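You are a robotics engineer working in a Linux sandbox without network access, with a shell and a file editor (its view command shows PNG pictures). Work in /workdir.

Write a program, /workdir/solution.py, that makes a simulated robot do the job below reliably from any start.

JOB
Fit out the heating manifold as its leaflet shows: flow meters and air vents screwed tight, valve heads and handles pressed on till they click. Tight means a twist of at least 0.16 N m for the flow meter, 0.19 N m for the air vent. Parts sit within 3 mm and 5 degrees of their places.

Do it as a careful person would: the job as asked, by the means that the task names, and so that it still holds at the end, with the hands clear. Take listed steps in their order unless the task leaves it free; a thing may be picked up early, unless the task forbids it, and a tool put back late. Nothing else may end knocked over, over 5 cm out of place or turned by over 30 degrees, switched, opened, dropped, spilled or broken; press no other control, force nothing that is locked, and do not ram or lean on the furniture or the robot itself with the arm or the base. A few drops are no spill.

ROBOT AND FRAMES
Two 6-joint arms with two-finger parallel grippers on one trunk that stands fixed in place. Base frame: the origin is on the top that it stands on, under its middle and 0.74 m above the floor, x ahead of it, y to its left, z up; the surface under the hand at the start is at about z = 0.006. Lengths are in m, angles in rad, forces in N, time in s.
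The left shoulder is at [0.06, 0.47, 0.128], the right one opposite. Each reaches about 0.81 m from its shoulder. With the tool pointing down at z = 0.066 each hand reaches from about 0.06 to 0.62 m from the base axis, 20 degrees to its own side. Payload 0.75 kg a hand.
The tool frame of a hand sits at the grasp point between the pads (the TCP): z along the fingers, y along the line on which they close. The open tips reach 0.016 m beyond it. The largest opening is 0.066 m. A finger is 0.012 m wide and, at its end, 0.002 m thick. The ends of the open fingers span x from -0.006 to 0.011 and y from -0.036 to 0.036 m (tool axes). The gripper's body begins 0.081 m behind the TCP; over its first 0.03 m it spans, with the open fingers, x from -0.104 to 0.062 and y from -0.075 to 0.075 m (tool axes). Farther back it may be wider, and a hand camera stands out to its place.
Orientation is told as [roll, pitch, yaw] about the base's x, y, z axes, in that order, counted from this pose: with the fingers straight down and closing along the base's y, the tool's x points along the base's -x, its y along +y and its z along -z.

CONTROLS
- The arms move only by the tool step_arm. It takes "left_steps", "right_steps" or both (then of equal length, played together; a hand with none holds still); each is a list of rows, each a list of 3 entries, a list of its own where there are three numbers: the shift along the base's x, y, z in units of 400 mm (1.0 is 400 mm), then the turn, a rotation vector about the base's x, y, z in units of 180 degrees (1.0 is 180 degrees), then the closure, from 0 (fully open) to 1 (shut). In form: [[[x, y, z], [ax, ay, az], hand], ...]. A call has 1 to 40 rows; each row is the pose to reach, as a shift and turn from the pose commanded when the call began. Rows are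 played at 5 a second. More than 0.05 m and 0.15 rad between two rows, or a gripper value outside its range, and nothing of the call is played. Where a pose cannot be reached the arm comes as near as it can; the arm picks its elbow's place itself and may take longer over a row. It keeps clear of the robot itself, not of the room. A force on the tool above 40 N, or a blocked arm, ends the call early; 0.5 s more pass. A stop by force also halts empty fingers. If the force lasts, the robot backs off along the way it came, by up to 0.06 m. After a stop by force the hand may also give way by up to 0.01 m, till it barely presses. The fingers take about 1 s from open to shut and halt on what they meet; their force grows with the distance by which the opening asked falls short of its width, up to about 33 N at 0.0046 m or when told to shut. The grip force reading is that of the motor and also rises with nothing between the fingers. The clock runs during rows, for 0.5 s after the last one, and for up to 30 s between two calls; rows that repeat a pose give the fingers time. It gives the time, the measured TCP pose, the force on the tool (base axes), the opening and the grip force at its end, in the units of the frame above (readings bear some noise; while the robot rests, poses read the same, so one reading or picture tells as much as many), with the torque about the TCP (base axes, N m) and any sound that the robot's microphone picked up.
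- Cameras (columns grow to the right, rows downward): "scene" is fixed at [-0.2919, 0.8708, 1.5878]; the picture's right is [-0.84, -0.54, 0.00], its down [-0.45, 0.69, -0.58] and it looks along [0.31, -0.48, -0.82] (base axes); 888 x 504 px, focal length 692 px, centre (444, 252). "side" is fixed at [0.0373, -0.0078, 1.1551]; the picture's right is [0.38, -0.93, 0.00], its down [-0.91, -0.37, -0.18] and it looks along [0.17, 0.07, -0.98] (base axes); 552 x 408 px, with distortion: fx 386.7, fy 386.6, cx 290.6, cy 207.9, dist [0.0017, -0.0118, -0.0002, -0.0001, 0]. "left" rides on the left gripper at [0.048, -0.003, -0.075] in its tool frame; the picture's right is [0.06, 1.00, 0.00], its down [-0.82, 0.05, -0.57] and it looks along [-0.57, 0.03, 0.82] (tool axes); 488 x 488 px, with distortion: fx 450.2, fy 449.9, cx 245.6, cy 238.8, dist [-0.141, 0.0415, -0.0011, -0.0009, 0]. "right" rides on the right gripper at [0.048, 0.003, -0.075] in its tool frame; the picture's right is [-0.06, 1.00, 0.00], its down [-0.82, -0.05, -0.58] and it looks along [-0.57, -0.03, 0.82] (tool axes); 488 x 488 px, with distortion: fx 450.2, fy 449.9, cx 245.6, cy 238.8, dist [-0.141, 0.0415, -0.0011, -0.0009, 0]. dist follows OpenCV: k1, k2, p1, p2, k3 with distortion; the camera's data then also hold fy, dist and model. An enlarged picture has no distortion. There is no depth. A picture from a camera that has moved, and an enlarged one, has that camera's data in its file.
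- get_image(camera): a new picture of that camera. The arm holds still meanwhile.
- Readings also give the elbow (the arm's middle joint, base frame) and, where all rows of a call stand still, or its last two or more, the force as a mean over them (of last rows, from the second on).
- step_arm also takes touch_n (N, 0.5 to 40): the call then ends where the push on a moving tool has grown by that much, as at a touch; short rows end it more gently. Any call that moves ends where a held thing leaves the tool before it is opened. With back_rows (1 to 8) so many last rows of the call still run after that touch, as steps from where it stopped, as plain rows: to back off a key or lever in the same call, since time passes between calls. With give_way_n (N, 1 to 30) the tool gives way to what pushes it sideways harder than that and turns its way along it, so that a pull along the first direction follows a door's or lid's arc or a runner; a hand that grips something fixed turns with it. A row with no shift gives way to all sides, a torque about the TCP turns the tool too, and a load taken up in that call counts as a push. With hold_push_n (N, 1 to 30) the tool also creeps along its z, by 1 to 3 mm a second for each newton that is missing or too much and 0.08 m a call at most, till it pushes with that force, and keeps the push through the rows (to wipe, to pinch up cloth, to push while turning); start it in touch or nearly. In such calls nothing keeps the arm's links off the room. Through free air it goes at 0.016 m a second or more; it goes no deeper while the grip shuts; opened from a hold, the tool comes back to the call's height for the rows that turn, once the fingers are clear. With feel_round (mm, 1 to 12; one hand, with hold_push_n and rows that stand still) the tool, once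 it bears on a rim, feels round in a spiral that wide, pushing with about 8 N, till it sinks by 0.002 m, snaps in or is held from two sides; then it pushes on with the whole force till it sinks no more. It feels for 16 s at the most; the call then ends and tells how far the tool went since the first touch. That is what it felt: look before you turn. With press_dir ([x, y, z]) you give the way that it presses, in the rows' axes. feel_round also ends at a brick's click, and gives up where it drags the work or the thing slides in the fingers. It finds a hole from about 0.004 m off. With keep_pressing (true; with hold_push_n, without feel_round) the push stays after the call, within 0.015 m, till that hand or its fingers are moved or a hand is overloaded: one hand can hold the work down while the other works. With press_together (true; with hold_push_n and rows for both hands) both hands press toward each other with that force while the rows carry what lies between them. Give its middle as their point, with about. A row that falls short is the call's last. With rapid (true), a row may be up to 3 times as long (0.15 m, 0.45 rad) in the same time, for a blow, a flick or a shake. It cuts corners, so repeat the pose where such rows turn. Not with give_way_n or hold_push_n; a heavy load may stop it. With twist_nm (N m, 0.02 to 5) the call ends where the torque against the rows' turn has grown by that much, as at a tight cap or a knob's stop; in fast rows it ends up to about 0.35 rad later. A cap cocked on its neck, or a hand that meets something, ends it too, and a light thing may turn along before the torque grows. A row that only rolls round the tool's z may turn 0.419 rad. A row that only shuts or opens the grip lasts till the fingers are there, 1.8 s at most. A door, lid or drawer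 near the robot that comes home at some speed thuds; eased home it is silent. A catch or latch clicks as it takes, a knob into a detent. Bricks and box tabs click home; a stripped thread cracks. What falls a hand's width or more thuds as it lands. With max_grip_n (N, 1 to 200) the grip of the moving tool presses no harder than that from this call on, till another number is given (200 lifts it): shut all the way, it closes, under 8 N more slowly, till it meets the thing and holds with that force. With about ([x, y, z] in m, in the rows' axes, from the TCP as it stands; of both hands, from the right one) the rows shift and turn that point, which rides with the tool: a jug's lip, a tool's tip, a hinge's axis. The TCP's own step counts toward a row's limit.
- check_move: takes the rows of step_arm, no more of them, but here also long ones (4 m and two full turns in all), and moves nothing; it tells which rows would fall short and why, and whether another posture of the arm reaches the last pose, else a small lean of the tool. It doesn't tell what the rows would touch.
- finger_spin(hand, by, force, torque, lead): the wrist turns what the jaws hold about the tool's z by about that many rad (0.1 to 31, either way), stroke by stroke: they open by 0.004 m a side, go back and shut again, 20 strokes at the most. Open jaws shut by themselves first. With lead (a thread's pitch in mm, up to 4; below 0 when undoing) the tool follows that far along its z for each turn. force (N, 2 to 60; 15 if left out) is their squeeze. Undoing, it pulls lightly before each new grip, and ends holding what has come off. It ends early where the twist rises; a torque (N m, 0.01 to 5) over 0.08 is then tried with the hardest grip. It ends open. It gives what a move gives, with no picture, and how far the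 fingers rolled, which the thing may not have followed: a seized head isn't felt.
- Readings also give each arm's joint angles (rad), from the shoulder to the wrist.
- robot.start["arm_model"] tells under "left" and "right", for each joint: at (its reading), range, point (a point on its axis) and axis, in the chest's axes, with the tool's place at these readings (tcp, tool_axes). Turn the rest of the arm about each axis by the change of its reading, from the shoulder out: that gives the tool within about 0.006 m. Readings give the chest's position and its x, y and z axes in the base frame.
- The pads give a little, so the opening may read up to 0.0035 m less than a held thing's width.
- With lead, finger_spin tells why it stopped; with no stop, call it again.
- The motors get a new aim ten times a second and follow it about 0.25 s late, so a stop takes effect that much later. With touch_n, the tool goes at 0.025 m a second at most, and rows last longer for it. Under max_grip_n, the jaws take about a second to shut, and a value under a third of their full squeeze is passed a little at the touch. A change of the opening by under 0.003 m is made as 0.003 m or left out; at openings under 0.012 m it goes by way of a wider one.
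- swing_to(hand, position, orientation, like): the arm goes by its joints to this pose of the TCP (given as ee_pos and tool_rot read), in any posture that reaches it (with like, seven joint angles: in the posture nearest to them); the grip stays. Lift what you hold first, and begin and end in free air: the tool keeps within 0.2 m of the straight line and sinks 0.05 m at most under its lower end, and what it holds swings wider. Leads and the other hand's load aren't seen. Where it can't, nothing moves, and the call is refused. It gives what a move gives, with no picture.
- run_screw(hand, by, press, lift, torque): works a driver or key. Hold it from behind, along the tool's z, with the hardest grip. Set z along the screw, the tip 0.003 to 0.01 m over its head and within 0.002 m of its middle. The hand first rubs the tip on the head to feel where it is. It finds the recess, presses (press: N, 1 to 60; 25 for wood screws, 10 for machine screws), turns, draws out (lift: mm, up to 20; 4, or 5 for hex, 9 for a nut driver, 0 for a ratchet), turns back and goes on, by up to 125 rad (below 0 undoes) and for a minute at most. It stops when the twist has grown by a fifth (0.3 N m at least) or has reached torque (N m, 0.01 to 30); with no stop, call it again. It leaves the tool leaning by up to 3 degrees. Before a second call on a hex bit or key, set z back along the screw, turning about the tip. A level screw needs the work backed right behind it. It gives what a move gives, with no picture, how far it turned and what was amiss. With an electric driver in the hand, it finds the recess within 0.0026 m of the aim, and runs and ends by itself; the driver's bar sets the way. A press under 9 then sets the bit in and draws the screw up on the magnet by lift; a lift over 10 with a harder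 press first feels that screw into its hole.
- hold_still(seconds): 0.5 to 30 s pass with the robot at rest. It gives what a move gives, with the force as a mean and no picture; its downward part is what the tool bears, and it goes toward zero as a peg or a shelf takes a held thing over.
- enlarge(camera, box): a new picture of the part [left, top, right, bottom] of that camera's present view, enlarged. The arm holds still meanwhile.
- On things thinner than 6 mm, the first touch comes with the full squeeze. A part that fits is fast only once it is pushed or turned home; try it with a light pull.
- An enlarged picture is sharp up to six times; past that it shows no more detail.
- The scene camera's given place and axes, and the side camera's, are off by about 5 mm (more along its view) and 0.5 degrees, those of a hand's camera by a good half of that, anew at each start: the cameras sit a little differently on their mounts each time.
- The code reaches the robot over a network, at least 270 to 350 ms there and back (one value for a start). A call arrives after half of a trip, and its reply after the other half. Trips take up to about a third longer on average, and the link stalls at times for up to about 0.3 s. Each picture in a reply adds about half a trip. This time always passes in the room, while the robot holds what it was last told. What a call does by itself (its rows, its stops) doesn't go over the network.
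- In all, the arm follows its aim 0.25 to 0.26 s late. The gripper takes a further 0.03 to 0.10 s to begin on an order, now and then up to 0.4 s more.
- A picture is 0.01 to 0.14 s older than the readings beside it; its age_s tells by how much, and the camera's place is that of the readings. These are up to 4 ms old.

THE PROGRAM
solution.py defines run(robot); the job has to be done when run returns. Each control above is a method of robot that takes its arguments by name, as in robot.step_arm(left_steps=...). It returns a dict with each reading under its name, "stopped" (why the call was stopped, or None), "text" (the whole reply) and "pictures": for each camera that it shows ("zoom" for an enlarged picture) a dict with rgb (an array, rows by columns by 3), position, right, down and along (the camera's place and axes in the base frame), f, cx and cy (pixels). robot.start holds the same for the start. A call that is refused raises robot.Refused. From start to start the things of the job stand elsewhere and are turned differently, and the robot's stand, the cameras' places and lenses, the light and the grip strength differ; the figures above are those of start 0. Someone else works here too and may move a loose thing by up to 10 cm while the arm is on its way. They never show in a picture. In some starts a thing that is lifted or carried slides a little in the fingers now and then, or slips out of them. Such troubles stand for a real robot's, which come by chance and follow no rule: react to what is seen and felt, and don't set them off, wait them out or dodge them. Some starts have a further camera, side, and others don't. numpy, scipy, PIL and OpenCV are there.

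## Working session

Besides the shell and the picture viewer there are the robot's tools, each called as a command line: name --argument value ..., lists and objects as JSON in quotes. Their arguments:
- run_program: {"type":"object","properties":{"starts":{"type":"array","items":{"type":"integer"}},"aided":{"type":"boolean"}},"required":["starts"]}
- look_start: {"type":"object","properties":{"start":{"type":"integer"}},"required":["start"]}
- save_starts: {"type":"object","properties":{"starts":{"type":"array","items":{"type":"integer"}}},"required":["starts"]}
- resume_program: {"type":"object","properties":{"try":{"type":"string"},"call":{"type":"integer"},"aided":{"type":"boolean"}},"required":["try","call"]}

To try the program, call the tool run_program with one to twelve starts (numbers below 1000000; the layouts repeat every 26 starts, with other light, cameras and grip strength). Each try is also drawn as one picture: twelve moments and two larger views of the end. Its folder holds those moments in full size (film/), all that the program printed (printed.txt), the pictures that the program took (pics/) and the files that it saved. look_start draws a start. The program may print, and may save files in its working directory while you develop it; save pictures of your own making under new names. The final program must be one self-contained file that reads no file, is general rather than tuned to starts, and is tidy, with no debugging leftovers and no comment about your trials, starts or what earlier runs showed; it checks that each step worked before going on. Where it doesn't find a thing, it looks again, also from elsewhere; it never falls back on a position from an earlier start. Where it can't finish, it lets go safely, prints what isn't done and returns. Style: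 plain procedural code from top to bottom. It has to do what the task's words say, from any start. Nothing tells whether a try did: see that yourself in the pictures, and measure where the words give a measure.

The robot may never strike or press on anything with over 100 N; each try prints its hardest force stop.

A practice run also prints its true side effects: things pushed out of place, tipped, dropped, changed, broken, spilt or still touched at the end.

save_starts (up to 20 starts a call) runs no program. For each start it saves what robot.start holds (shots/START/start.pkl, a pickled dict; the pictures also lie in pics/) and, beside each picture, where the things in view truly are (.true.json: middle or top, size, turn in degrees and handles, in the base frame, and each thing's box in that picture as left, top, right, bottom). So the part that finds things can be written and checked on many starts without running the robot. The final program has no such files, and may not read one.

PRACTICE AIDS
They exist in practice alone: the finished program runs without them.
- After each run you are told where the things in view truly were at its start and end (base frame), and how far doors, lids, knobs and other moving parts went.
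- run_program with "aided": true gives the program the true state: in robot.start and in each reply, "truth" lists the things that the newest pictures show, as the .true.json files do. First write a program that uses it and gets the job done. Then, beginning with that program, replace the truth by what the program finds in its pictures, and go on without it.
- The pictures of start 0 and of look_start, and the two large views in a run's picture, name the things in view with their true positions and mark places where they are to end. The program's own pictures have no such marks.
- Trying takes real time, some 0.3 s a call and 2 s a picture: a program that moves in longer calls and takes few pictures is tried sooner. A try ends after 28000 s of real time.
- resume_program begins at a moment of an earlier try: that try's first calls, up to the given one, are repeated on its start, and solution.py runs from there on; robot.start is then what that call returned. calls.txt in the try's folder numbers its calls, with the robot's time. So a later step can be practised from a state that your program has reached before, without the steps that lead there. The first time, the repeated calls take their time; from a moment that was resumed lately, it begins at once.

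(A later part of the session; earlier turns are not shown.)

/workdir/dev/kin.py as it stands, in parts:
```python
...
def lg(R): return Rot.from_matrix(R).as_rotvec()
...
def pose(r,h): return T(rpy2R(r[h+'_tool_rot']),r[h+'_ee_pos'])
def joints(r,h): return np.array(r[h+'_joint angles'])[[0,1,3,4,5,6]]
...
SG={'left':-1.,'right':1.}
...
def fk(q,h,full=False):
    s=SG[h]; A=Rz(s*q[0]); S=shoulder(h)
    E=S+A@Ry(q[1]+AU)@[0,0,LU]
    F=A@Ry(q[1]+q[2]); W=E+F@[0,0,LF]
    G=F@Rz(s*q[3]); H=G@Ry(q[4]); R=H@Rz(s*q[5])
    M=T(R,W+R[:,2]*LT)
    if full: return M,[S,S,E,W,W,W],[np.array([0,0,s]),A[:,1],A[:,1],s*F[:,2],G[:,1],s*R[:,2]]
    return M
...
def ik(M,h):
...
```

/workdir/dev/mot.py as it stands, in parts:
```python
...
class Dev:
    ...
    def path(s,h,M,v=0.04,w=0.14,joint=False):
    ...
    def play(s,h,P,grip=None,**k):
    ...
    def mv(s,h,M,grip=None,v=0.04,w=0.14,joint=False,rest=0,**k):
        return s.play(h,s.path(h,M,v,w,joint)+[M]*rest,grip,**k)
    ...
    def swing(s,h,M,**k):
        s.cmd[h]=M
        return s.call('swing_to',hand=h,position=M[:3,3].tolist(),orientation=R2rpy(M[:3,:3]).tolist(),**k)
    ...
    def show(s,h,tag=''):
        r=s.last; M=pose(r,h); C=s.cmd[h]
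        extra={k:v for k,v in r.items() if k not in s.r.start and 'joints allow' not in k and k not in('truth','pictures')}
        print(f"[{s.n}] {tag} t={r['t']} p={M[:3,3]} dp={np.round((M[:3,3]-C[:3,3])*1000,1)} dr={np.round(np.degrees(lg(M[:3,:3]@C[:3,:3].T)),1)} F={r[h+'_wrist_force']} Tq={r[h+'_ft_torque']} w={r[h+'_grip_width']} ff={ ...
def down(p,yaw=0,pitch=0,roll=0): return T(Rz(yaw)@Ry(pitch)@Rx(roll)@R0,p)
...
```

```bash
cd /workdir && python3 -c "
import pickle,numpy as np
np.set_printoptions(precision=1,suppress=True,linewidth=200)
o=pickle.load(open('runs/010_start1/steps.pkl','rb'))
for j,c,a,b in o:
    if j in (0,2,5): print(j,round(c[j]*1000),a*1000)
" | awk 'NR%1==0' | cut -c1-70 | pr -3 -t -w 200; python3 -c "import matplotlib; print(matplotlib.__version__)"; python3 -c "import mujoco" 
```

```text
0 0 [-2.   8.6 17.8 -1.9  1.9 -4.6]				   2 0 [-1.1  5.3 11.9 -1.3 -3.3  0.6]				      5 0 [ 0.6 16.9 16.5  0.3	2.4  0.3]
0 2 [-1.3  8.5 17.9 -2.7  1.3 -4. ]				   2 3 [-0.6  5.8 12.6 -2.5 -3.	  0.8]				      5 3 [ 0.3 16.9 16.2  0.8	1.9  0.2]
0 4 [-1.1  8.8 17.1 -2.7  1.8 -3.7]				   2 6 [ 0.   7.6 15.3 -2.9 -1.6  1.3]				      5 6 [ 0.5 14.4 20.5  1.6 -4.3  0.5]
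0 6 [ 2.2  9.4 16.6 -2.5 -1.9 -0.4]				   2 9 [-0.4  7.1 18.7 -2.9 -4.4  0.9]				      5 9 [ 0.4 15.3 18.5  1.6 -3.2  0.5]
0 8 [ 2.3  9.8 16.2  0.4 -2.4  0.3]				   2 12 [-0.   8.7 19.2 -2.4 -3.8  1.4]				      5 12 [ 0.4 15.3 18.5  1.6 -3.2  0.5]
0 10 [ 4.   9.9 16.1  0.9 -3.2	0.1]				   2 15 [-0.1 12.3 20.2 -2.5  3.8  1.1]				      5 15 [ 0.4 15.4 17.9  1.6 -2.8  0.5]
0 12 [ 5.3  9.2 17.2  1.  -3.7	0.3]				   2 18 [ 0.2 10.8 30.9 -2.5 -5.5  1.4]				      5 18 [-0.	 16.3 16.  -0.5 -7.1 11.8]
0 14 [ 6.6 10.1 15.4  0.9 -2.7 -0.3]				   2 21 [-0.2 12.4 27.8	 1.3 -2.5 -0.3]				      5 21 [-0.1 15.7 17.4 -0.5 -7.8 11.6]
0 16 [ 7.9 10.3 15.   1.  -2.5	0.9]				   2 24 [-0.5 10.3 34.	 0.7 -5.7 -0.7]				      5 24 [ 0.5 17.4 14.1  1.2 -5.1 14.5]
0 14 [ 8.5  9.6 17.   1.  -3.8	1.5]				   2 21 [-0.6 12.7 29.7	 1.2 -1.1 -0.8]				      5 21 [ 0.2 16.5 15.3 -0.4 -3.  17.9]
0 12 [ 8.6 10.	16.1  0.9 -3.4 -0.4]				   2 18 [-0.  16.8 21.3 -0.4  7.1 -0.6]				      5 18 [-0.5 15.4 18.3  0.4 -4.3 17.4]
0 10 [ 8.6  9.9 16.7  0.9 -3.8 -0.4]				   2 15 [ 0.2 17.4 19.	-0.4  8.9 -0.3]				      5 15 [ 0.1 17.1 15.   1.5 -0.8 17.2]
0 8 [ 8.7 10.4 15.8  0.9 -3.4 -0.3]				   2 12 [ 0.7 17.4 18.3	 0.8 -0.7  0.5]				      5 12 [ 0.2 17.7 13.7  1.5	 0.  17.3]
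0 6 [ 8.6 11.2 14.9  0.9 -3.2 -0.3]				   2 9 [ 0.8 17.8 18.	0.9 -0.8  0.6]				      5 9 [ 0.5 16.9  2.   0.1	9.  16.4]
0 4 [ 8.3  9.6 17.9  2.1 -6.4 -0.4]				   2 6 [ 0.3 19.  15.3	2.4  5.5  0.4]				      5 6 [ 0.5 16.9  2.   0.1	9.  16.4]
0 2 [ 8.1 17.2	3.2  1.3  8.7 -0.9]				   2 3 [ 0.4 16.7 18.6 -1.5  2.9 -0.2]				      5 3 [ 0.5 17.8  0.5  0.1	9.7 14.3]
0 0 [ 6.3 16.1	4.6 -0.4  7.4 -0.9]				   2 0 [ 0.2 18.1 15.5	0.7  5.	  0. ]				      5 0 [ 0.5 16.6  4.5  2.2	0.   2.9]
0 -2 [ 4.1 17.7	 2.3 -0.3  8.	0.9]				   2 -3 [ 0.5 20.   9.4 -0.3  7.2  0.1]				      5 -3 [-0.2 17.4  3.4  3.8	 1.4  2.4]
0 -4 [ 2.  15.7	 5.9 -0.4  6.4 -0.2]				   2 -6 [ 0.1 17.5 12.9	 0.4 -6.7  0. ]				      5 -6 [ 0.	 18.2  2.8  3.3	 2.1  2.5]
0 -6 [ 1.  15.8	 5.4 -2.5  2.9	0.4]				   2 -9 [-0.1 20.1  7.9	 0.8 -1.6 -0.1]				      5 -9 [ 0.6 16.2 10.7 -0.7 -5.3  0.4]
0 -8 [ 0.9 16.	 5.3 -2.5  2.8	0.3]				   2 -12 [ 0.4 19.6  7.2 -0.3  1.2  0.2]			      5 -12 [ 0.3 17.6	8.6  0.9 -3.4 -1.7]
0 -10 [-1.3 14.7  8.4 -2.5  1.	 0.1]				   2 -15 [-0.3 17.7  7.4  1.5 -3.1 -0.1]			      5 -15 [ 0.2 17.1	9.4  0.9 -3.8 -1.8]
0 -12 [-7.1 15.6  9.4  1.5 -3.	 0.1]				   2 -18 [ 0.  18.7  2.8  0.5 -1.5 -0. ]			      5 -18 [  0.1  16.6  10.3	-1.6  -4.5 -12.3]
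0 -14 [-8.3 14.2 12.8  1.5 -5.1 -0.1]				   2 -21 [  0.4	 21.1 -12.2   1.2   6.8	  0.5]			      5 -21 [  0.3  16.2  11.	-1.6  -4.8 -12.1]
0 -16 [-11.3  16.8   8.	   0.9	-2.   -1.2]			   2 -24 [  0.1	 20.7 -17.1   2.1   8.9	  0.5]			      5 -24 [  0.3  16.1  11.5	-1.6  -5.2 -12.1]
0 -14 [-11.8  16.3   9.6   1.	-3.    0.2]			   2 -21 [  0.6	 18.  -12.7   1.8   0.8	  1. ]			      5 -21 [  0.8  18.1   8.1	-2.8  -2.1 -11.9]
0 -12 [-11.6  16.3   9.9   0.4	-2.6   0.4]			   2 -18 [  0.4	 19.3 -14.9   0.4   2.	  0.5]			      5 -18 [  0.9  17.7   8.7	-2.8  -2.4 -11.7]
0 -10 [-11.8  15.3  11.6   1.	-4.1   0.3]			   2 -15 [  0.4	 16.8	2.4   0.  -10.6	  0.4]			      5 -15 [  0.7  16.8  10.4	 0.1  -3.5 -11.4]
0 -8 [-11.6  16.2  10.4	  0.4  -3.    0.4]			   2 -12 [ 0.4 18.4 -0.1 -1.2 -8.1  0.1]			      5 -12 [  1.   16.8  10.7	 0.   -3.9 -13.2]
0 -6 [-11.4  15.7  11.6	  0.4  -3.7   0.5]			   2 -9 [ 0.2 16.9  1.2	 1.7  0.2  0.4]				      5 -9 [  0.9  16.3	 11.5	0.   -4.2 -13.3]
0 -4 [-8.5 14.9 13.4  0.3 -4.7 -1.5]				   2 -6 [-0.1 17.7 -0.	 0.5  2.4 -0.1]				      5 -6 [ 1.1 16.3 11.9 -2.7 -4.2 -8.6]
0 -2 [-6.9 16.5 10.5 -0.8 -1.8 -0.2]				   2 -3 [-0.  17.1  3.9 -0.  -3.8 -0.1]				      5 -3 [ 1.1 16.3 11.9 -2.7 -4.2 -8.6]
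0 0 [-2.6 17.3	9.5 -0.8 -1.6 -0.9]				   2 0 [ 0.2 18.8  1.3 -1.5  0.9 -0.2]				      5 0 [ 1.2 16.  12.5 -2.7 -4.4 -8.4]Traceback (most recent call last):
  File "<string>", line 1, in <module>
    import matplotlib; print(matplotlib.__version__)
    ^^^^^^^^^^^^^^^^^
ModuleNotFoundError: No module named 'matplotlib'
```

```bash
cd /workdir && cat > solution.py <<'E'
import sys; sys.path.insert(0,'/workdir/dev')
from mot import *
def run(robot):
    D=Dev(robot); h='right'; rng=np.random.default_rng(1)
    D.swing('left',down([0.25,0.6,0.30])); D.swing(h,down([0.36,-0.05,0.25]))
    FR=np.array([6,11,9,3,4,7])*1e-3; out=[]
    for k in range(24):
        mode=k%3
        M=down([rng.uniform(0.25,0.4),rng.uniform(-0.15,0.2),rng.uniform(0.17,0.24)],rng.uniform(-0.5,1.2),rng.uniform(-0.6,0.2))
        q=ik(M,h)[0]; q0=ik(pose(D.last,h),h)[0]; aim=q-np.array([0,0.016,0.008,0,0,0])
        D.mv(h,fk(aim,h),joint=True); way=np.sign(q-q0); es=[]
        for i in range(7):
            P=pose(D.last,h); e=q-ik(P,h)[0]; es.append(np.r_[(P[:3,3]-M[:3,3])*1000,np.degrees(np.linalg.norm(lg(P[:3,:3]@M[:3,:3].T)))])
            out.append((k,i,q,aim.copy(),q-e))
            if mode==0: aim=aim+e; D.play(h,[fk(aim,h)])
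            if mode==1:
                s=np.where(np.abs(e)>0.002,np.sign(e),way); aim=aim+e+(s-way)*FR*0.6; way=s; D.play(h,[fk(aim,h)])
            if mode==2:
                if i: aim=aim+e*0.8
                D.play(h,[fk(aim+FR*a,h) for a in (2,2,-1.6,-1.6,1.2,1.2,-0.8,-0.8,0.4,0.4,0,0)])
        es=np.array(es); print(mode,np.round(np.hypot(es[:,0],es[:,1]),1),np.round(es[:,2],1),np.round(es[:,3],1))
    print(D.last['text'])
    pickle.dump(out,open('steps.pkl','wb'))
E
```

```text
(no output)
```

run_program --starts '[1]'

```text
start 1: the program crashed; ended at 5 s after 2 calls; force stops 0; side effects: none; picture: runs/011_start1/film.png
truly, at the start (base frame, m): flow meter middle [0.177, -0.243, 0.013], turned -125.0 degrees; flow meter middle [0.212, 0.035, 0.013], turned 89.0 degrees; flow meter middle [0.096, 0.04, 0.013], turned -123.0 degrees; flow meter middle [0.314, -0.262, 0.013], turned -125.0 degrees; air vent middle [0.384, -0.089, 0.016], turned -72.0 degrees; air vent middle [0.479, 0.039, 0.017], turned 170.0 degrees; valve head middle [0.156, 0.14, 0.02], turned 83.0 degrees; valve head middle [0.47, 0.206, 0.02], turned -44.0 degrees; valve head middle [0.179, 0.361, 0.02], turned -1.0 degrees; valve head middle [0.338, 0.351, 0.02], turned 167.0 degrees; valve handle middle [0.075, 0.333, 0.008], turned 93.0 degrees; valve handle middle [0.34, 0.421, 0.008], turned 146.0 degrees; cover screw middle [0.215, -0.355, 0.016], turned -90.0 degrees; manifold leaflet middle [0.614, 0.105, 0.133], turned -90.0 degrees; cover screw middle [0.215, -0.395, 0.016], turned -90.0 degrees; consumer unit cover middle [0.355, -0.43, 0.013], turned -90.0 degrees
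truly, at the end (base frame, m): flow meter middle [0.177, -0.243, 0.013], turned -125.0 degrees; flow meter middle [0.212, 0.035, 0.013], turned 89.0 degrees; flow meter middle [0.096, 0.04, 0.013], turned -123.0 degrees; flow meter middle [0.314, -0.262, 0.013], turned -125.0 degrees; air vent middle [0.384, -0.089, 0.016], turned -72.0 degrees; air vent middle [0.479, 0.039, 0.017], turned 170.0 degrees; valve head middle [0.156, 0.14, 0.02], turned 83.0 degrees; valve head middle [0.47, 0.206, 0.02], turned -44.0 degrees; valve head middle [0.179, 0.361, 0.02], turned -1.0 degrees; valve head middle [0.338, 0.351, 0.02], turned 167.0 degrees; valve handle middle [0.075, 0.333, 0.008], turned 93.0 degrees; valve handle middle [0.34, 0.421, 0.008], turned 146.0 degrees; manifold leaflet middle [0.614, 0.105, 0.133], turned -90.0 degrees; cover screw middle [0.215, -0.355, 0.016], turned -90.0 degrees
Traceback (most recent call last):
  File "solution.py", line 10, in run
    q=ik(M,h)[0]; q0=ik(pose(D.last,h),h)[0]; aim=q-np.array([0,0.016,0.008,0,0,0])
      ~~~~~~~^^^
IndexError: list index out of range
```

```bash
cd /workdir && python3 - <<'E'
s=open('solution.py').read()
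s=s.replace("rng.uniform(0.25,0.4),rng.uniform(-0.15,0.2),rng.uniform(0.17,0.24)],rng.uniform(-0.5,1.2),rng.uniform(-0.6,0.2))","rng.uniform(0.25,0.36),rng.uniform(-0.2,-0.04),rng.uniform(0.17,0.2)],rng.uniform(-0.5,1.2),rng.uniform(-0.5,0.0))")
open('solution.py','w').write(s)
E
```

```text
(no output)
```

run_program --starts '[1]'

```text
start 1: the program ran to its end; ended at 347 s after 194 calls; force stops 0; side effects: none; picture: runs/012_start1/film.png
truly, at the start (base frame, m): flow meter middle [0.177, -0.243, 0.013], turned -125.0 degrees; flow meter middle [0.212, 0.035, 0.013], turned 89.0 degrees; flow meter middle [0.096, 0.04, 0.013], turned -123.0 degrees; flow meter middle [0.314, -0.262, 0.013], turned -125.0 degrees; air vent middle [0.384, -0.089, 0.016], turned -72.0 degrees; air vent middle [0.479, 0.039, 0.017], turned 170.0 degrees; valve head middle [0.156, 0.14, 0.02], turned 83.0 degrees; valve head middle [0.47, 0.206, 0.02], turned -44.0 degrees; valve head middle [0.179, 0.361, 0.02], turned -1.0 degrees; valve head middle [0.338, 0.351, 0.02], turned 167.0 degrees; valve handle middle [0.075, 0.333, 0.008], turned 93.0 degrees; valve handle middle [0.34, 0.421, 0.008], turned 146.0 degrees; cover screw middle [0.215, -0.355, 0.016], turned -90.0 degrees; manifold leaflet middle [0.614, 0.105, 0.133], turned -90.0 degrees; cover screw middle [0.215, -0.395, 0.016], turned -90.0 degrees; consumer unit cover middle [0.355, -0.43, 0.013], turned -90.0 degrees
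truly, at the end (base frame, m): flow meter middle [0.177, -0.243, 0.013], turned -125.0 degrees; flow meter middle [0.212, 0.035, 0.013], turned 89.0 degrees; flow meter middle [0.096, 0.04, 0.013], turned -123.0 degrees; flow meter middle [0.314, -0.262, 0.013], turned -125.0 degrees; air vent middle [0.384, -0.089, 0.016], turned -72.0 degrees; air vent middle [0.479, 0.039, 0.017], turned 170.0 degrees; valve head middle [0.156, 0.14, 0.02], turned 83.0 degrees; valve head middle [0.47, 0.206, 0.02], turned -44.0 degrees; valve head middle [0.179, 0.361, 0.02], turned -1.0 degrees; valve head middle [0.338, 0.351, 0.02], turned 167.0 degrees; valve handle middle [0.075, 0.333, 0.008], turned 93.0 degrees; valve handle middle [0.34, 0.421, 0.008], turned 146.0 degrees; cover screw middle [0.215, -0.355, 0.016], turned -90.0 degrees; cover screw middle [0.215, -0.395, 0.016], turned -90.0 degrees; consumer unit cover middle [0.355, -0.43, 0.013], turned -90.0 degrees; cable grommet middle [0.21, -0.48, 0.023], turned -90.0 degrees
.1  2.5] [0.5 0.3 0.4 0.5 0.1 0.4 0.8]
1 [2.3 0.5 2.2 0.4 2.1 1.5 1. ] [-1.6 -0.1 -0.7  0.   0.4 -0.2  0.3] [0.4 0.3 0.5 0.5 0.4 0.3 0.4]
2 [6.3 2.7 2.4 2.7 1.6 0.4 2. ] [-0.1 -5.1  0.3  0.1 -0.2  4.3 -4.6] [0.6 0.5 0.3 0.3 0.2 0.3 0.1]
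0 [2.5 2.2 0.7 0.5 2.2 1.8 1.2] [-4.1 -4.1  3.2  3.6  3.7  1.3  0.6] [1.1 0.3 0.3 0.4 0.9 0.7 0.4]
1 [2.  1.  1.3 1.3 0.6 0.7 1.6] [-4.8 -0.2 -0.3  0.1  1.8  1.3  0.8] [1.1 0.3 0.1 0.1 0.2 0.2 0.3]
2 [3.5 3.8 2.1 0.8 0.3 1.9 0.8] [-8.2 -1.9 -2.5  1.3 -2.   0.4  1. ] [1.2 0.4 0.3 0.2 0.3 0.5 0.3]
0 [0.9 1.3 1.6 1.9 1.4 0.7 0.3] [-0.4 -0.4 -0.4 -0.5 -0.5  0.8  0.5] [0.6 0.3 0.5 0.5 0.4 0.1 0.1]
1 [5.8 0.6 1.7 0.1 0.6 0.5 2.3] [-1.   0.3 -0.1  0.   0.7  0.8  0. ] [0.6 0.2 0.3 0.4 0.2 0.5 0.6]
2 [5.5 3.3 2.6 2.4 1.8 0.6 1.2] [-4.7 -1.8 -1.3  0.3 -0.5  0.4 -0. ] [0.7 0.5 0.2 0.4 0.2 0.2 0.3]
0 [5.8 0.1 0.2 0.2 0.4 0.6 3. ] [-1.3 -0.8  0.6  0.7  0.8  0.6  0.7] [0.4 0.1 0.1 0.1 0.1 0.1 0.7]
1 [2.5 1.5 0.6 0.9 0.3 0.9 2. ] [-3.9 -0.4  0.2  0.5  0.5  0.7 -0.1] [0.7 0.4 0.5 0.2 0.3 0.3 0.5]
2 [3.3 3.5 1.6 2.6 4.5 1.7 3.8] [ 3.2 -4.   0.7  1.2  0.4  0.1 -0.3] [0.8 0.7 0.3 0.4 0.5 0.2 0.5]
0 [3.3 1.1 1.4 1.6 1.3 1.  0.7] [-2.3 -0.9 -0.8 -0.9  0.   0.8  1.2] [0.7 0.2 0.2 0.2 0.2 0.2 0.3]
1 [1.2 2.3 0.3 1.2 1.7 2.  1.4] [-2.6 -1.   0.2  1.   1.5  0.2 -0.7] [0.3 0.6 0.4 0.2 0.6 0.2 0.3]
2 [5.6 4.  1.5 0.5 1.  1.4 1.5] [-1.3 -3.5  1.7 -0.3 -0.2 -1.7  1.9] [0.3 0.6 0.6 0.3 0.1 0.3 0.4]
0 [1.2 0.3 2.2 1.4 1.  0.9 0.3] [-3.4 -1.4 -1.2  0.3  0.5  0.8  1.5] [0.7 0.3 0.5 0.3 0.2 0.2 0.3]
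1 [2.4 1.5 1.2 1.9 0.4 1.  1. ] [-1.8 -0.9  1.1  2.  -0.8 -1.  -1.1] [0.9 0.3 0.3 0.5 0.3 0.2 0.4]
2 [6.3 3.2 1.  0.6 0.4 0.6 2. ] [-2.6 -0.2 -1.  -0.7 -1.3  1.1 -1.2] [0.5 0.2 0.1 0.1 0.4 0.5 0.2]
t: 346.8
left_ee_pos: [0.25, 0.6, 0.296]
left_tool_rot: [-0.008, 0.014, -0.002]
left_wrist_force: [0.1, -1.1, -0.3]
left_ft_torque: [0.0, 0.01, -0.02]
left_grip_width: 0.066
left_finger_force: 0.1
left_joint angles: [-0.599, -0.389, 0.0, 1.733, -0.002, 1.813, -0.602]
left_elbow: [0.0108, 0.437, 0.428]
right_ee_pos: [0.2672, -0.1399, 0.1846]
right_tool_rot: [-0.005, -0.278, 0.638]
right_wrist_force: [1.6, 1.4, 0.2]
right_ft_torque: [-0.05, 0.05, 0.04]
right_grip_width: 0.066
right_finger_force: 0.1
right_joint angles: [1.072, -0.049, 0.0, 1.799, -0.131, 1.145, 0.473]
right_elbow: [0.0809, -0.431, 0.4311]
right joints allow a turn about the tool's z of: [2.443, -3.491]
chest position: [0.0001, 0.0, 0.1281]
chest axes: [[1.0, 0.0, 0.0], [0.0, 1.0, 0.0], [0.0, 0.0, 1.0]]
```

```bash
cd /workdir && cat > tmp/t.py <<'E'
import sys; sys.path.insert(0,'/workdir/dev')
from io_ import *
def grav(q,h):
    M,pts,ax=fk(q,h,True); S,E,W=pts[0],pts[2],pts[3]
    ms=[(0.8,(S+E)/2,1),(0.32,E+(W-E)*0.35,2),(0.41,E+(W-E)*0.85,3),(0.115,W+M[:3,2]*0.045,4),(0.25,W+M[:3,2]*0.09,5),(0.5,W+M[:3,2]*0.11+M[:3,0]*-0.015,5)]
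    return np.array([sum(np.cross(c-pts[j],[0,0,-9.81*m])@ax[j] for m,c,k in ms if k>=j) for j in range(6)])
for run in ('007_start1','007_start13','007_start15'):
    L=pickle.load(open(f'runs/{run}/log.pkl','rb')); rows=[]; prev={}
    for e in L:
        if e['name'] not in('step_arm','swing_to'): continue
        for h in SG:
            if e['args'].get('hand')==h or h+'_steps' in e['args']:
                q=joints(e['state'],h); c=ik(e['cmd'][h],h)
                if not c: continue
                a=min(c,key=lambda x:np.abs(x-q).sum())
                if h in prev and abs(q[4])>0.4 and np.abs(a-q).max()<0.06: rows.append((q-a,grav(q,h),a-prev[h],e['name'],q))
                prev[h]=a
    print(run,len(rows),set(r[3] for r in rows))
    for j in range(6):
        R=[r for r in rows if abs(r[2][j])>0.03]
        A=np.array([[r[1][j],-np.sign(r[2][j]),1] for r in R]); b=np.array([r[0][j] for r in R])
        x=np.linalg.lstsq(A,b,rcond=None)[0]; print(j,len(R),x*1000,'res',np.std(b-A@x)*1000,'g range',A[:,0].min(),A[:,0].max())
E
python3 tmp/t.py
```

```text
007_start1 128 {'step_arm', 'swing_to'}
0 64 [0.     4.9148 0.724 ] res 2.111992546765248 g range 0.0 0.0
1 69 [ 2.9688 12.0544 -3.5714] res 4.101074433392499 g range 2.261433118315083 8.554298484373483
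2 77 [-14.2016   8.539   66.5139] res 6.282005826814387 g range 3.557321328269123 4.2047266472054865
3 25 [ 8.6567  1.724  -0.9162] res 2.320325271810101 g range -0.5584493198465482 0.19979857845053942
4 68 [ 7.6771  2.0828 -1.1872] res 5.075070146701903 g range -0.1487213737696479 0.2990937435702525
5 67 [70.7133  6.9049  0.4833] res 2.5111429050124316 g range -0.038959534987719875 0.01609281418538121
007_start13 118 {'step_arm', 'swing_to'}
0 58 [0.     4.268  0.9281] res 2.540366586579126 g range 0.0 0.0
1 68 [  3.7729  12.1434 -10.6997] res 5.939174817219297 g range 2.278782003510156 9.140087214895598
2 78 [-14.3859   6.4298  68.8516] res 10.28072448842085 g range 3.61222662172859 4.177748024109448
3 27 [12.7453  1.3626 -1.0914] res 1.7989172073973017 g range -0.5980060972441594 0.28647924232485744
4 62 [15.2876  0.8475 -2.4925] res 5.226653926930182 g range -0.18867423091234198 0.362902455686753
5 63 [44.3477  5.3121 -0.2895] res 2.913637431772255 g range -0.029751028046124815 0.03652046646571923
007_start15 128 {'step_arm', 'swing_to'}
0 64 [0.     4.9773 0.2552] res 2.020503344787913 g range 0.0 0.0
1 69 [ 2.7899 10.9613 -2.0687] res 3.6781330796024863 g range 2.2579441309311967 8.562228271623066
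2 77 [2.0025 7.9088 2.1114] res 7.282420166032936 g range 3.503714668742682 4.207875940408021
3 25 [9.7107 1.4566 0.3854] res 2.30537955323806 g range -0.557154665594926 0.20144280571212214
4 68 [ 9.0014  0.8162 -0.6106] res 4.2128783552117355 g range -0.15037497979954728 0.3034561999440232
5 67 [61.8482  5.8048 -0.7377] res 2.781053891808115 g range -0.03906093328293714 0.01626671538973809
```

```bash
mkdir -p /workdir/src && cd /workdir && cat > src/a_geometry.py <<'E'
"""Fit out the heating manifold: flow meters, air vents, valve heads, handles.

All places are reckoned in the manifold's frame (origin under the middle of its
ports, x away from the robot, y along the pipes toward the ball valves, z up).
"""
from itertools import product
from types import SimpleNamespace as Record

import cv2
import numpy as np
from scipy.optimize import least_squares
from scipy.spatial.transform import Rotation

HANDS = ("left", "right")
X, Y, Z = np.eye(3)
S = Record()  # what is known of the robot and the bench; filled in by run()


# ---------------------------------------------------------------- frames

def turn(vector):
    return Rotation.from_rotvec(vector).as_matrix()


def turn_of(matrix):
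    return Rotation.from_matrix(matrix[..., :3, :3]).as_rotvec()


def frame(rot=np.eye(3), pos=(0, 0, 0)):
    pose = np.zeros(np.shape(rot)[:-2] + (4, 4))
    pose[..., :3, :3], pose[..., :3, 3], pose[..., 3, 3] = rot, pos, 1
    return pose


def shift(vector):
    return frame(pos=vector)


def spin(vector, about=np.zeros(3)):
    rot = turn(vector)
    return frame(rot, about - rot @ about)


def carry(pose, points):
    return points @ pose[:3, :3].T + pose[:3, 3]


def length(vectors):
    return np.linalg.norm(vectors, axis=-1)


def unit(vectors):
    return vectors / (length(vectors)[..., None] + 1e-12)


def angle_between(a, b):
    return np.arctan2(length(np.cross(a, b)), np.dot(a, b))


def axis_frame(axis, pos):
    """A frame with its z along axis and its x level."""
    z = unit(np.asarray(axis, float))
    x = unit(np.cross(Z, z)) if abs(z[2]) < 0.999 else unit(np.cross(Y, z))
    return frame(np.column_stack([x, np.cross(z, x), z]), pos)


invert = np.linalg.inv


# ---------------------------------------------------------------- solids

def prism(corners, half, pose, colour=None, sharp=True):
    """A convex polygon (counter-clockwise) drawn out along z. Sharp: its edges show."""
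    corners = np.array(corners, float)
    normals = unit(np.roll(corners, -1, 0) - corners)[:, ::-1] * [1, -1]
    return Record(pose=pose, half=half, radius=length(corners).max(), corners=corners, normals=normals,
                  offsets=(normals * corners).sum(1), colour=colour, sharp=sharp)


def box(x, y, z, colour=None, sharp=True):
    a, b = (x[1] - x[0]) / 2, (y[1] - y[0]) / 2
    return prism([(a, b), (-a, b), (-a, -b), (a, -b)], (z[1] - z[0]) / 2,
                 shift(np.mean([x, y, z], 1)), colour, sharp)


def rod(a, b, radius, colour=None, sharp=True):
    """A cylinder from a to b; with a equal to b, the rim of an upright hole."""
    a, b = np.array(a, float), np.array(b, float)
    return Record(pose=axis_frame(b - a if length(b - a) else Z, (a + b) / 2), half=length(b - a) / 2,
                  radius=radius, corners=None, colour=colour, sharp=sharp)


def lathe(*sections):
    return [rod(low * Z, high * Z, *rest) for low, high, *rest in sections]


def placed(solids, pose):
    return [Record(**{**vars(s), "pose": pose @ s.pose}) for s in solids]


def corners_of(solid):
    around = np.arange(16) * np.pi / 8
    flat = solid.radius * np.column_stack([np.cos(around), np.sin(around)]) if solid.corners is None else solid.corners
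    return carry(solid.pose, np.array([(*p, z) for p in flat for z in (-solid.half, solid.half)]))


def distance_to(solid, points):
    local = (points - solid.pose[:3, 3]) @ solid.pose[:3, :3]
    if solid.corners is None:
        side = np.hypot(local[..., 0], local[..., 1]) - solid.radius
    else:
        side = (local[..., :2] @ solid.normals.T - solid.offsets).max(-1)
    end = np.abs(local[..., 2]) - solid.half
    return np.hypot(np.maximum(side, 0), np.maximum(end, 0)) + np.minimum(np.maximum(side, end), 0)


def ray_entry(solid, eye, rays, shrink=0.0):
    """How far along each ray (in units of its length) the solid is entered; inf if it is missed."""
    o, d = (eye - solid.pose[:3, 3]) @ solid.pose[:3, :3], rays @ solid.pose[:3, :3] + 1e-12
    ends = (np.array([[-1], [1]]) * (solid.half - shrink) - o[2]) / d[:, 2]
    near, far = ends.min(0), ends.max(0)
    if solid.corners is None:
        a, b = d[:, 0] ** 2 + d[:, 1] ** 2, d[:, :2] @ o[:2]
        root = np.sqrt(np.maximum(b * b - a * (o[:2] @ o[:2] - (solid.radius - shrink) ** 2), 0))
        near, far = np.maximum(near, (-b - root) / a), np.minimum(far, (-b + root) / a)
    else:
        rate = solid.normals @ d[:, :2].T
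        cut = (solid.offsets - shrink - solid.normals @ o[:2])[:, None] / rate
        near = np.maximum(near, np.where(rate < 0, cut, -np.inf).max(0))
        far = np.minimum(far, np.where(rate > 0, cut, np.inf).min(0))
    return np.where((near < far) & (far > 0), near, np.inf)


def hidden(solids, eye, points):
    covered = np.zeros(len(points), bool)
    for solid in solids:
        if solid.half > 0.0006:
            covered |= ray_entry(solid, eye, points - eye, 0.0005) < 1
    return covered


def outline(solids, eye, step):
    """Points along the edges and contours of solids as seen from eye, with their tangents."""
    points, tangents = [], []
    for solid in (s for s in solids if s.sharp):
        ends = (-solid.half, solid.half) if solid.half else (0,)
        flat, runs, lines = solid.corners, [], []
        if flat is None:
            count = max(int(9 * solid.radius / step), 10)
            around = np.arange(count) * 2 * np.pi / count
            ring = np.column_stack([np.cos(around), np.sin(around), 0 * around])
            runs = [(ring * solid.radius + z * Z, ring[:, [1, 0, 2]] * [-1, 1, 0]) for z in ends]
            e = (eye - solid.pose[:3, 3]) @ solid.pose[:3, :3]
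            graze = np.arctan2(e[1], e[0]) + np.array([-1, 1]) * np.arccos(solid.radius / max(length(e[:2]), solid.radius))
            flat = solid.radius * np.column_stack([np.cos(graze), np.sin(graze)])
        else:
            lines = [((*a, z), (*b, z)) for a, b in zip(flat, np.roll(flat, -1, 0)) for z in ends]
        for a, b in np.array(lines + [((*p, -solid.half), (*p, solid.half)) for p in flat]):
            count = round(length(b - a) / step)
            along = (np.arange(count)[:, None] + 0.5) / max(count, 1)
            runs.append((a + along * (b - a), np.tile(unit(b - a), (count, 1))))
        points.append(carry(solid.pose, np.vstack([p for p, _ in runs])))
        tangents.append(np.vstack([t for _, t in runs]) @ solid.pose[:3, :3].T)
    return np.vstack(points), np.vstack(tangents)


E
cat > src/b_models.py <<'E'
# ---------------------------------------------------------------- the manifold and its parts

FLOW, RETURN = np.array([0.045, 0, 0.108]), np.array([-0.045, 0, 0.074])  # middle of each bar's top
PORTS_Y, VENT_Y, STEM_Y = (-0.075, -0.025, 0.025, 0.075), -0.135, 0.136
BOARD_TOP, RACK_TOP = 0.012, 0.028
METER_HOLES = [np.array([x, y, RACK_TOP]) for x in (-0.08, -0.02) for y in (-0.235, -0.295)]
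VENT_HOLES = [np.array([0.042, y, RACK_TOP]) for y in (-0.235, -0.295)]


def manifold_solids():
    solids = [box((-0.075, 0.075), (-0.165, 0.175), (0, BOARD_TOP), "wood"),
              box((-0.108, 0.07), (-0.323, -0.207), (0, RACK_TOP), "wood")]
    solids += [rod(p, p, 0.0097) for p in METER_HOLES] + [rod(p, p, 0.0067) for p in VENT_HOLES]
    for top, colour in ((FLOW, "red"), (RETURN, "blue")):
        across = (-0.0169, 0.0169)
        bar = [box(across, (-0.155, 0.1075), (-0.033, 0), "brass"),
               box((-0.0170, -0.0169), (0.044, 0.0985), (-0.025, -0.0087), colour),
               box(across, (0.094, 0.106), (BOARD_TOP - top[2], -0.033)),
               box(across, (-0.111, -0.099), (BOARD_TOP - top[2], -0.033)),
               rod(VENT_Y * Y, VENT_Y * Y, 0.008),
               box((-0.0035, 0.0035), (STEM_Y - 0.006, STEM_Y + 0.006), (0.004, 0.0153)),
               rod((0, STEM_Y, 0.001), (0, STEM_Y, 0.004), 0.0097),
               rod((0, 0.1075, -0.0165), (0, 0.165, -0.0165), 0.0175, None, False),
               rod((0, 0.165, -0.0165), (0, 0.181, -0.0165), 0.011, None, False),
               rod((0, 0.181, -0.0165), (0, 0.188, -0.0165), 0.0124, colour)]
        bar += [rod((0, y, -0.051), (0, y, -0.033), 0.01, colour, False) for y in PORTS_Y]
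        solids += placed(bar, shift(top))
    spigot = lathe((0, 0.0055, 0.016, None, False), (0.0055, 0.0163, 0.014), (0.0163, 0.0205, 0.0018))
    for y in PORTS_Y:
        solids += [rod(FLOW + y * Y, FLOW + y * Y, 0.0095)] + placed(spigot, shift(RETURN + y * Y))
    return solids


def handle_solids(colour):
    wing = [(0.0095, -0.008), (0.024, -0.005), (0.028, -0.0015), (0.028, 0.011), (0.022, 0.013), (0.0095, 0.004)]
    wings = [prism(wing, 0.004, spin(a * Z) @ spin(np.pi / 2 * X), colour) for a in (0, np.pi)]
    return [box((-0.0095, 0.0095), (-0.008, 0.008), (-0.013, 0.004), colour)] + wings


MANIFOLD = manifold_solids()
SHAPES = {
    "flow meter": lathe((-0.039, -0.0235, 0.004, "dark"), (-0.0235, -0.015, 0.0088, "brass"),
                        (-0.015, -0.0115, 0.0128, "brass"), (-0.0115, 0.0055, 0.0133, "red"),
                        (0.0055, 0.039, 0.007, "clear")),
    "air vent": lathe((-0.033, -0.024, 0.007, "brass"), (-0.024, -0.018, 0.0105, "brass", False),
                      (-0.018, 0.018, 0.016, "brass"), (0.018, 0.0245, 0.017, "brass"),
                      (0.0245, 0.033, 0.0043, "dark")),
    "valve head": lathe((-0.0275, -0.0115, 0.0195, "grey"), (-0.0115, 0.0255, 0.020, "white"),
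                        (0.0255, 0.0275, 0.008, "blue")),
    "red handle": handle_solids("red"),
    "blue handle": handle_solids("blue"),
}


E
cat > src/c_arms.py <<'E'
# ---------------------------------------------------------------- the arms

SIDE = {"left": -1.0, "right": 1.0}
UPPER_ARM, UPPER_BEND, FOREARM, HAND = np.hypot(0.3, 0.05955), np.arctan2(0.05955, 0.3), 0.3, 0.1997
JOINT_LOW = np.array([-3.0, -1.75, 0.36, -2.95, -1.75, -2.95])
JOINT_HIGH = np.array([3.0, 1.17, 3.0, 2.95, 2.12, 2.95])
FRICTION = np.array([4.7, 11.7, 7.5, 1.5, 1.5, 6.0]) * 1e-3  # by how much each joint trails its aim
DOWN = np.diag([-1.0, 1, -1])
OPEN = 0.066
# A finger's cross-sections in the tool frame: z, x from, x to, inner face, outer face (from its pad).
FINGER = np.array([(0.016, -0.005, 0.010, 0, 0.002), (0.0, -0.011, 0.015, 0.0, 0.009),
                   (-0.02, -0.019, 0.022, 0.002, 0.018), (-0.047, -0.030, 0.035, 0.005, 0.026),
                   (-0.075, -0.030, 0.030, 0.006, 0.027)])
# Balls (x, y, z, radius) that cover the gripper's body, cameras and wrist.
PALM = np.array([(x, y, -0.09, 0.015) for x in (-0.008, 0.019) for y in np.linspace(-0.063, 0.063, 7)]
                + [(x, y, z, 0.018) for x, z in ((-0.065, -0.128), (-0.098, -0.113)) for y in (-0.012, 0.012)]
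                + [(0.052, 0, -0.083, 0.016), (-0.008, 0, -0.118, 0.036), (-0.003, 0, -0.16, 0.033), (0, 0, -0.2, 0.04)])


def about(axis, angles):
    """Rotation matrices about one coordinate axis."""
    i, j = (axis + 1) % 3, (axis + 2) % 3
    rot = np.zeros(np.shape(angles) + (3, 3))
    rot[..., axis, axis], rot[..., i, i], rot[..., j, j] = 1, np.cos(angles), np.cos(angles)
    rot[..., j, i], rot[..., i, j] = np.sin(angles), -np.sin(angles)
    return rot


def shoulder(hand):
    return np.array([0.06, -0.47 * SIDE[hand], 0.128])


def linkage(hand, joints):
    """Tool pose and elbow in the robot's own frame, for one or many sets of joint angles."""
    q, side = np.moveaxis(joints, -1, 0), SIDE[hand]
    heading = about(2, side * q[0])
    elbow = shoulder(hand) + (heading @ about(1, q[1] + UPPER_BEND))[..., 2] * UPPER_ARM
    forearm = heading @ about(1, q[1] + q[2])
    rot = forearm @ about(2, side * q[3]) @ about(1, q[4]) @ about(2, side * q[5])
    return frame(rot, elbow + forearm[..., 2] * FOREARM + rot[..., 2] * HAND), elbow


def solve_linkage(hand, poses, bend):
    """Joint angles for poses in the robot's own frame, the wrist bent down (+1) or up (-1)."""
    rot, side = poses[..., :3, :3], SIDE[hand]
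    wrist = poses[..., :3, 3] - rot[..., 2] * HAND - shoulder(hand)
    heading = np.arctan2(wrist[..., 1], wrist[..., 0])
    fold = np.arccos(np.clip((length(wrist) ** 2 - UPPER_ARM ** 2 - FOREARM ** 2) / (2 * UPPER_ARM * FOREARM), -1, 1))
    lean = (np.arctan2(length(wrist[..., :2]), wrist[..., 2])
            - np.arctan2(FOREARM * np.sin(fold), UPPER_ARM + FOREARM * np.cos(fold)))
    n = np.swapaxes(about(2, heading) @ about(1, lean + fold), -1, -2) @ rot
    return np.stack([side * heading, lean - UPPER_BEND, fold + UPPER_BEND,
                     side * np.arctan2(bend * n[..., 1, 2], bend * n[..., 0, 2]),
                     bend * np.arccos(np.clip(n[..., 2, 2], -1, 1)),
                     side * np.arctan2(bend * n[..., 2, 1], -bend * n[..., 2, 0])], -1)


def tool_at(hand, joints):
    """Where the tool truly is when the joints read like this."""
    arm = S.arms[hand]
    return arm.base @ linkage(hand, joints + arm.offsets)[0]


def joints_for(hand, poses, bend=1):
    arm = S.arms[hand]
    return solve_linkage(hand, invert(arm.base) @ poses, bend) - arm.offsets


def reachable(joints):
    """Within the joints' ranges, and neither elbow nor wrist straight."""
    return ((joints > JOINT_LOW) & (joints < JOINT_HIGH)).all(-1) & (np.abs(joints[..., 4]) > 0.28)


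def read_pose(hand, reply):
    return frame(Rotation.from_euler("xyz", reply[hand + "_tool_rot"]).as_matrix() @ DOWN, reply[hand + "_ee_pos"])


def bend_now(hand):
    return 1 if S.last[hand + "_joint angles"][5] > 0 else -1


def joints_now(hand):
    return solve_linkage(hand, read_pose(hand, S.last), bend_now(hand))


def tool_now(hand):
    return tool_at(hand, joints_now(hand))


def sag(hand, joints):
    """By how much gravity leaves the joints past their aim."""
    pose = linkage(hand, joints)[0]
    reach = length((pose[..., :3, 3] - 0.11 * pose[..., :3, 2] - shoulder(hand))[..., :2])
    return 0.04 * reach[..., None] * np.eye(6)[1] + 0.010 * np.eye(6)[2]


def finger_points(opening, count=11):
    z = np.linspace(FINGER[0, 0], FINGER[-1, 0], count)
    x0, x1, inner, outer = (np.interp(-z, -FINGER[:, 0], FINGER[:, k]) for k in range(1, 5))
    return np.array([np.column_stack([x0 + t * (x1 - x0), side * (opening / 2 + face), z])
                     for side in (-1, 1) for t in (0, 0.5, 1) for face in (inner, outer)]).reshape(2, -1, 3)


E
python3 - <<'E'
import sys,pickle; sys.path.insert(0,'/workdir/dev')
import numpy as np
src=''.join(open(f'/workdir/src/{n}.py').read() for n in('a_geometry','b_models','c_arms')); g={}; exec(src,g)
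import kin
for h in('left','right'):
  for b in (1,-1):
    q=np.array([0.5,0.2,1.2,0.4,b*1.1,-0.7]); print(np.abs(g['linkage'](h,q)[0]-kin.fk(q,h)).max(), np.abs(g['solve_linkage'](h,kin.fk(q,h),b)-q).max())
s=pickle.load(open('/workdir/shots/1/start.pkl','rb')); print(s.keys()); print({k:(v if k!='rgb' else v.shape) for k,v in s['pictures']['left'].items()})
E
```

```text
2.7755575615628914e-16 6.661338147750939e-16
1.6653345369377348e-16 1.6653345369377348e-16
2.7755575615628914e-16 6.661338147750939e-16
1.6653345369377348e-16 1.6653345369377348e-16
dict_keys(['stopped', 'text', 't', 'left_ee_pos', 'left_tool_rot', 'left_wrist_force', 'left_ft_torque', 'left_grip_width', 'left_finger_force', 'left_joint angles', 'left_elbow', 'right_ee_pos', 'right_tool_rot', 'right_wrist_force', 'right_ft_torque', 'right_grip_width', 'right_finger_force', 'right_joint angles', 'right_elbow', 'chest position', 'chest axes', 'pictures', 'arm_model'])
{'position': array([0.2588, 0.1758, 0.3405]), 'right': array([-0.0543,  0.9984,  0.0144]), 'down': array([0.8261, 0.0369, 0.5622]), 'along': array([ 0.5609,  0.0424, -0.8268]), 'f': 450.2, 'cx': 245.6, 'cy': 238.8, 'fy': 449.9, 'dist': array([-0.141 ,  0.0415, -0.0011, -0.0009,  0.    ]), 'model': 'radial', 'age_s': 0.022, 'rgb': (488, 488, 3)}
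```

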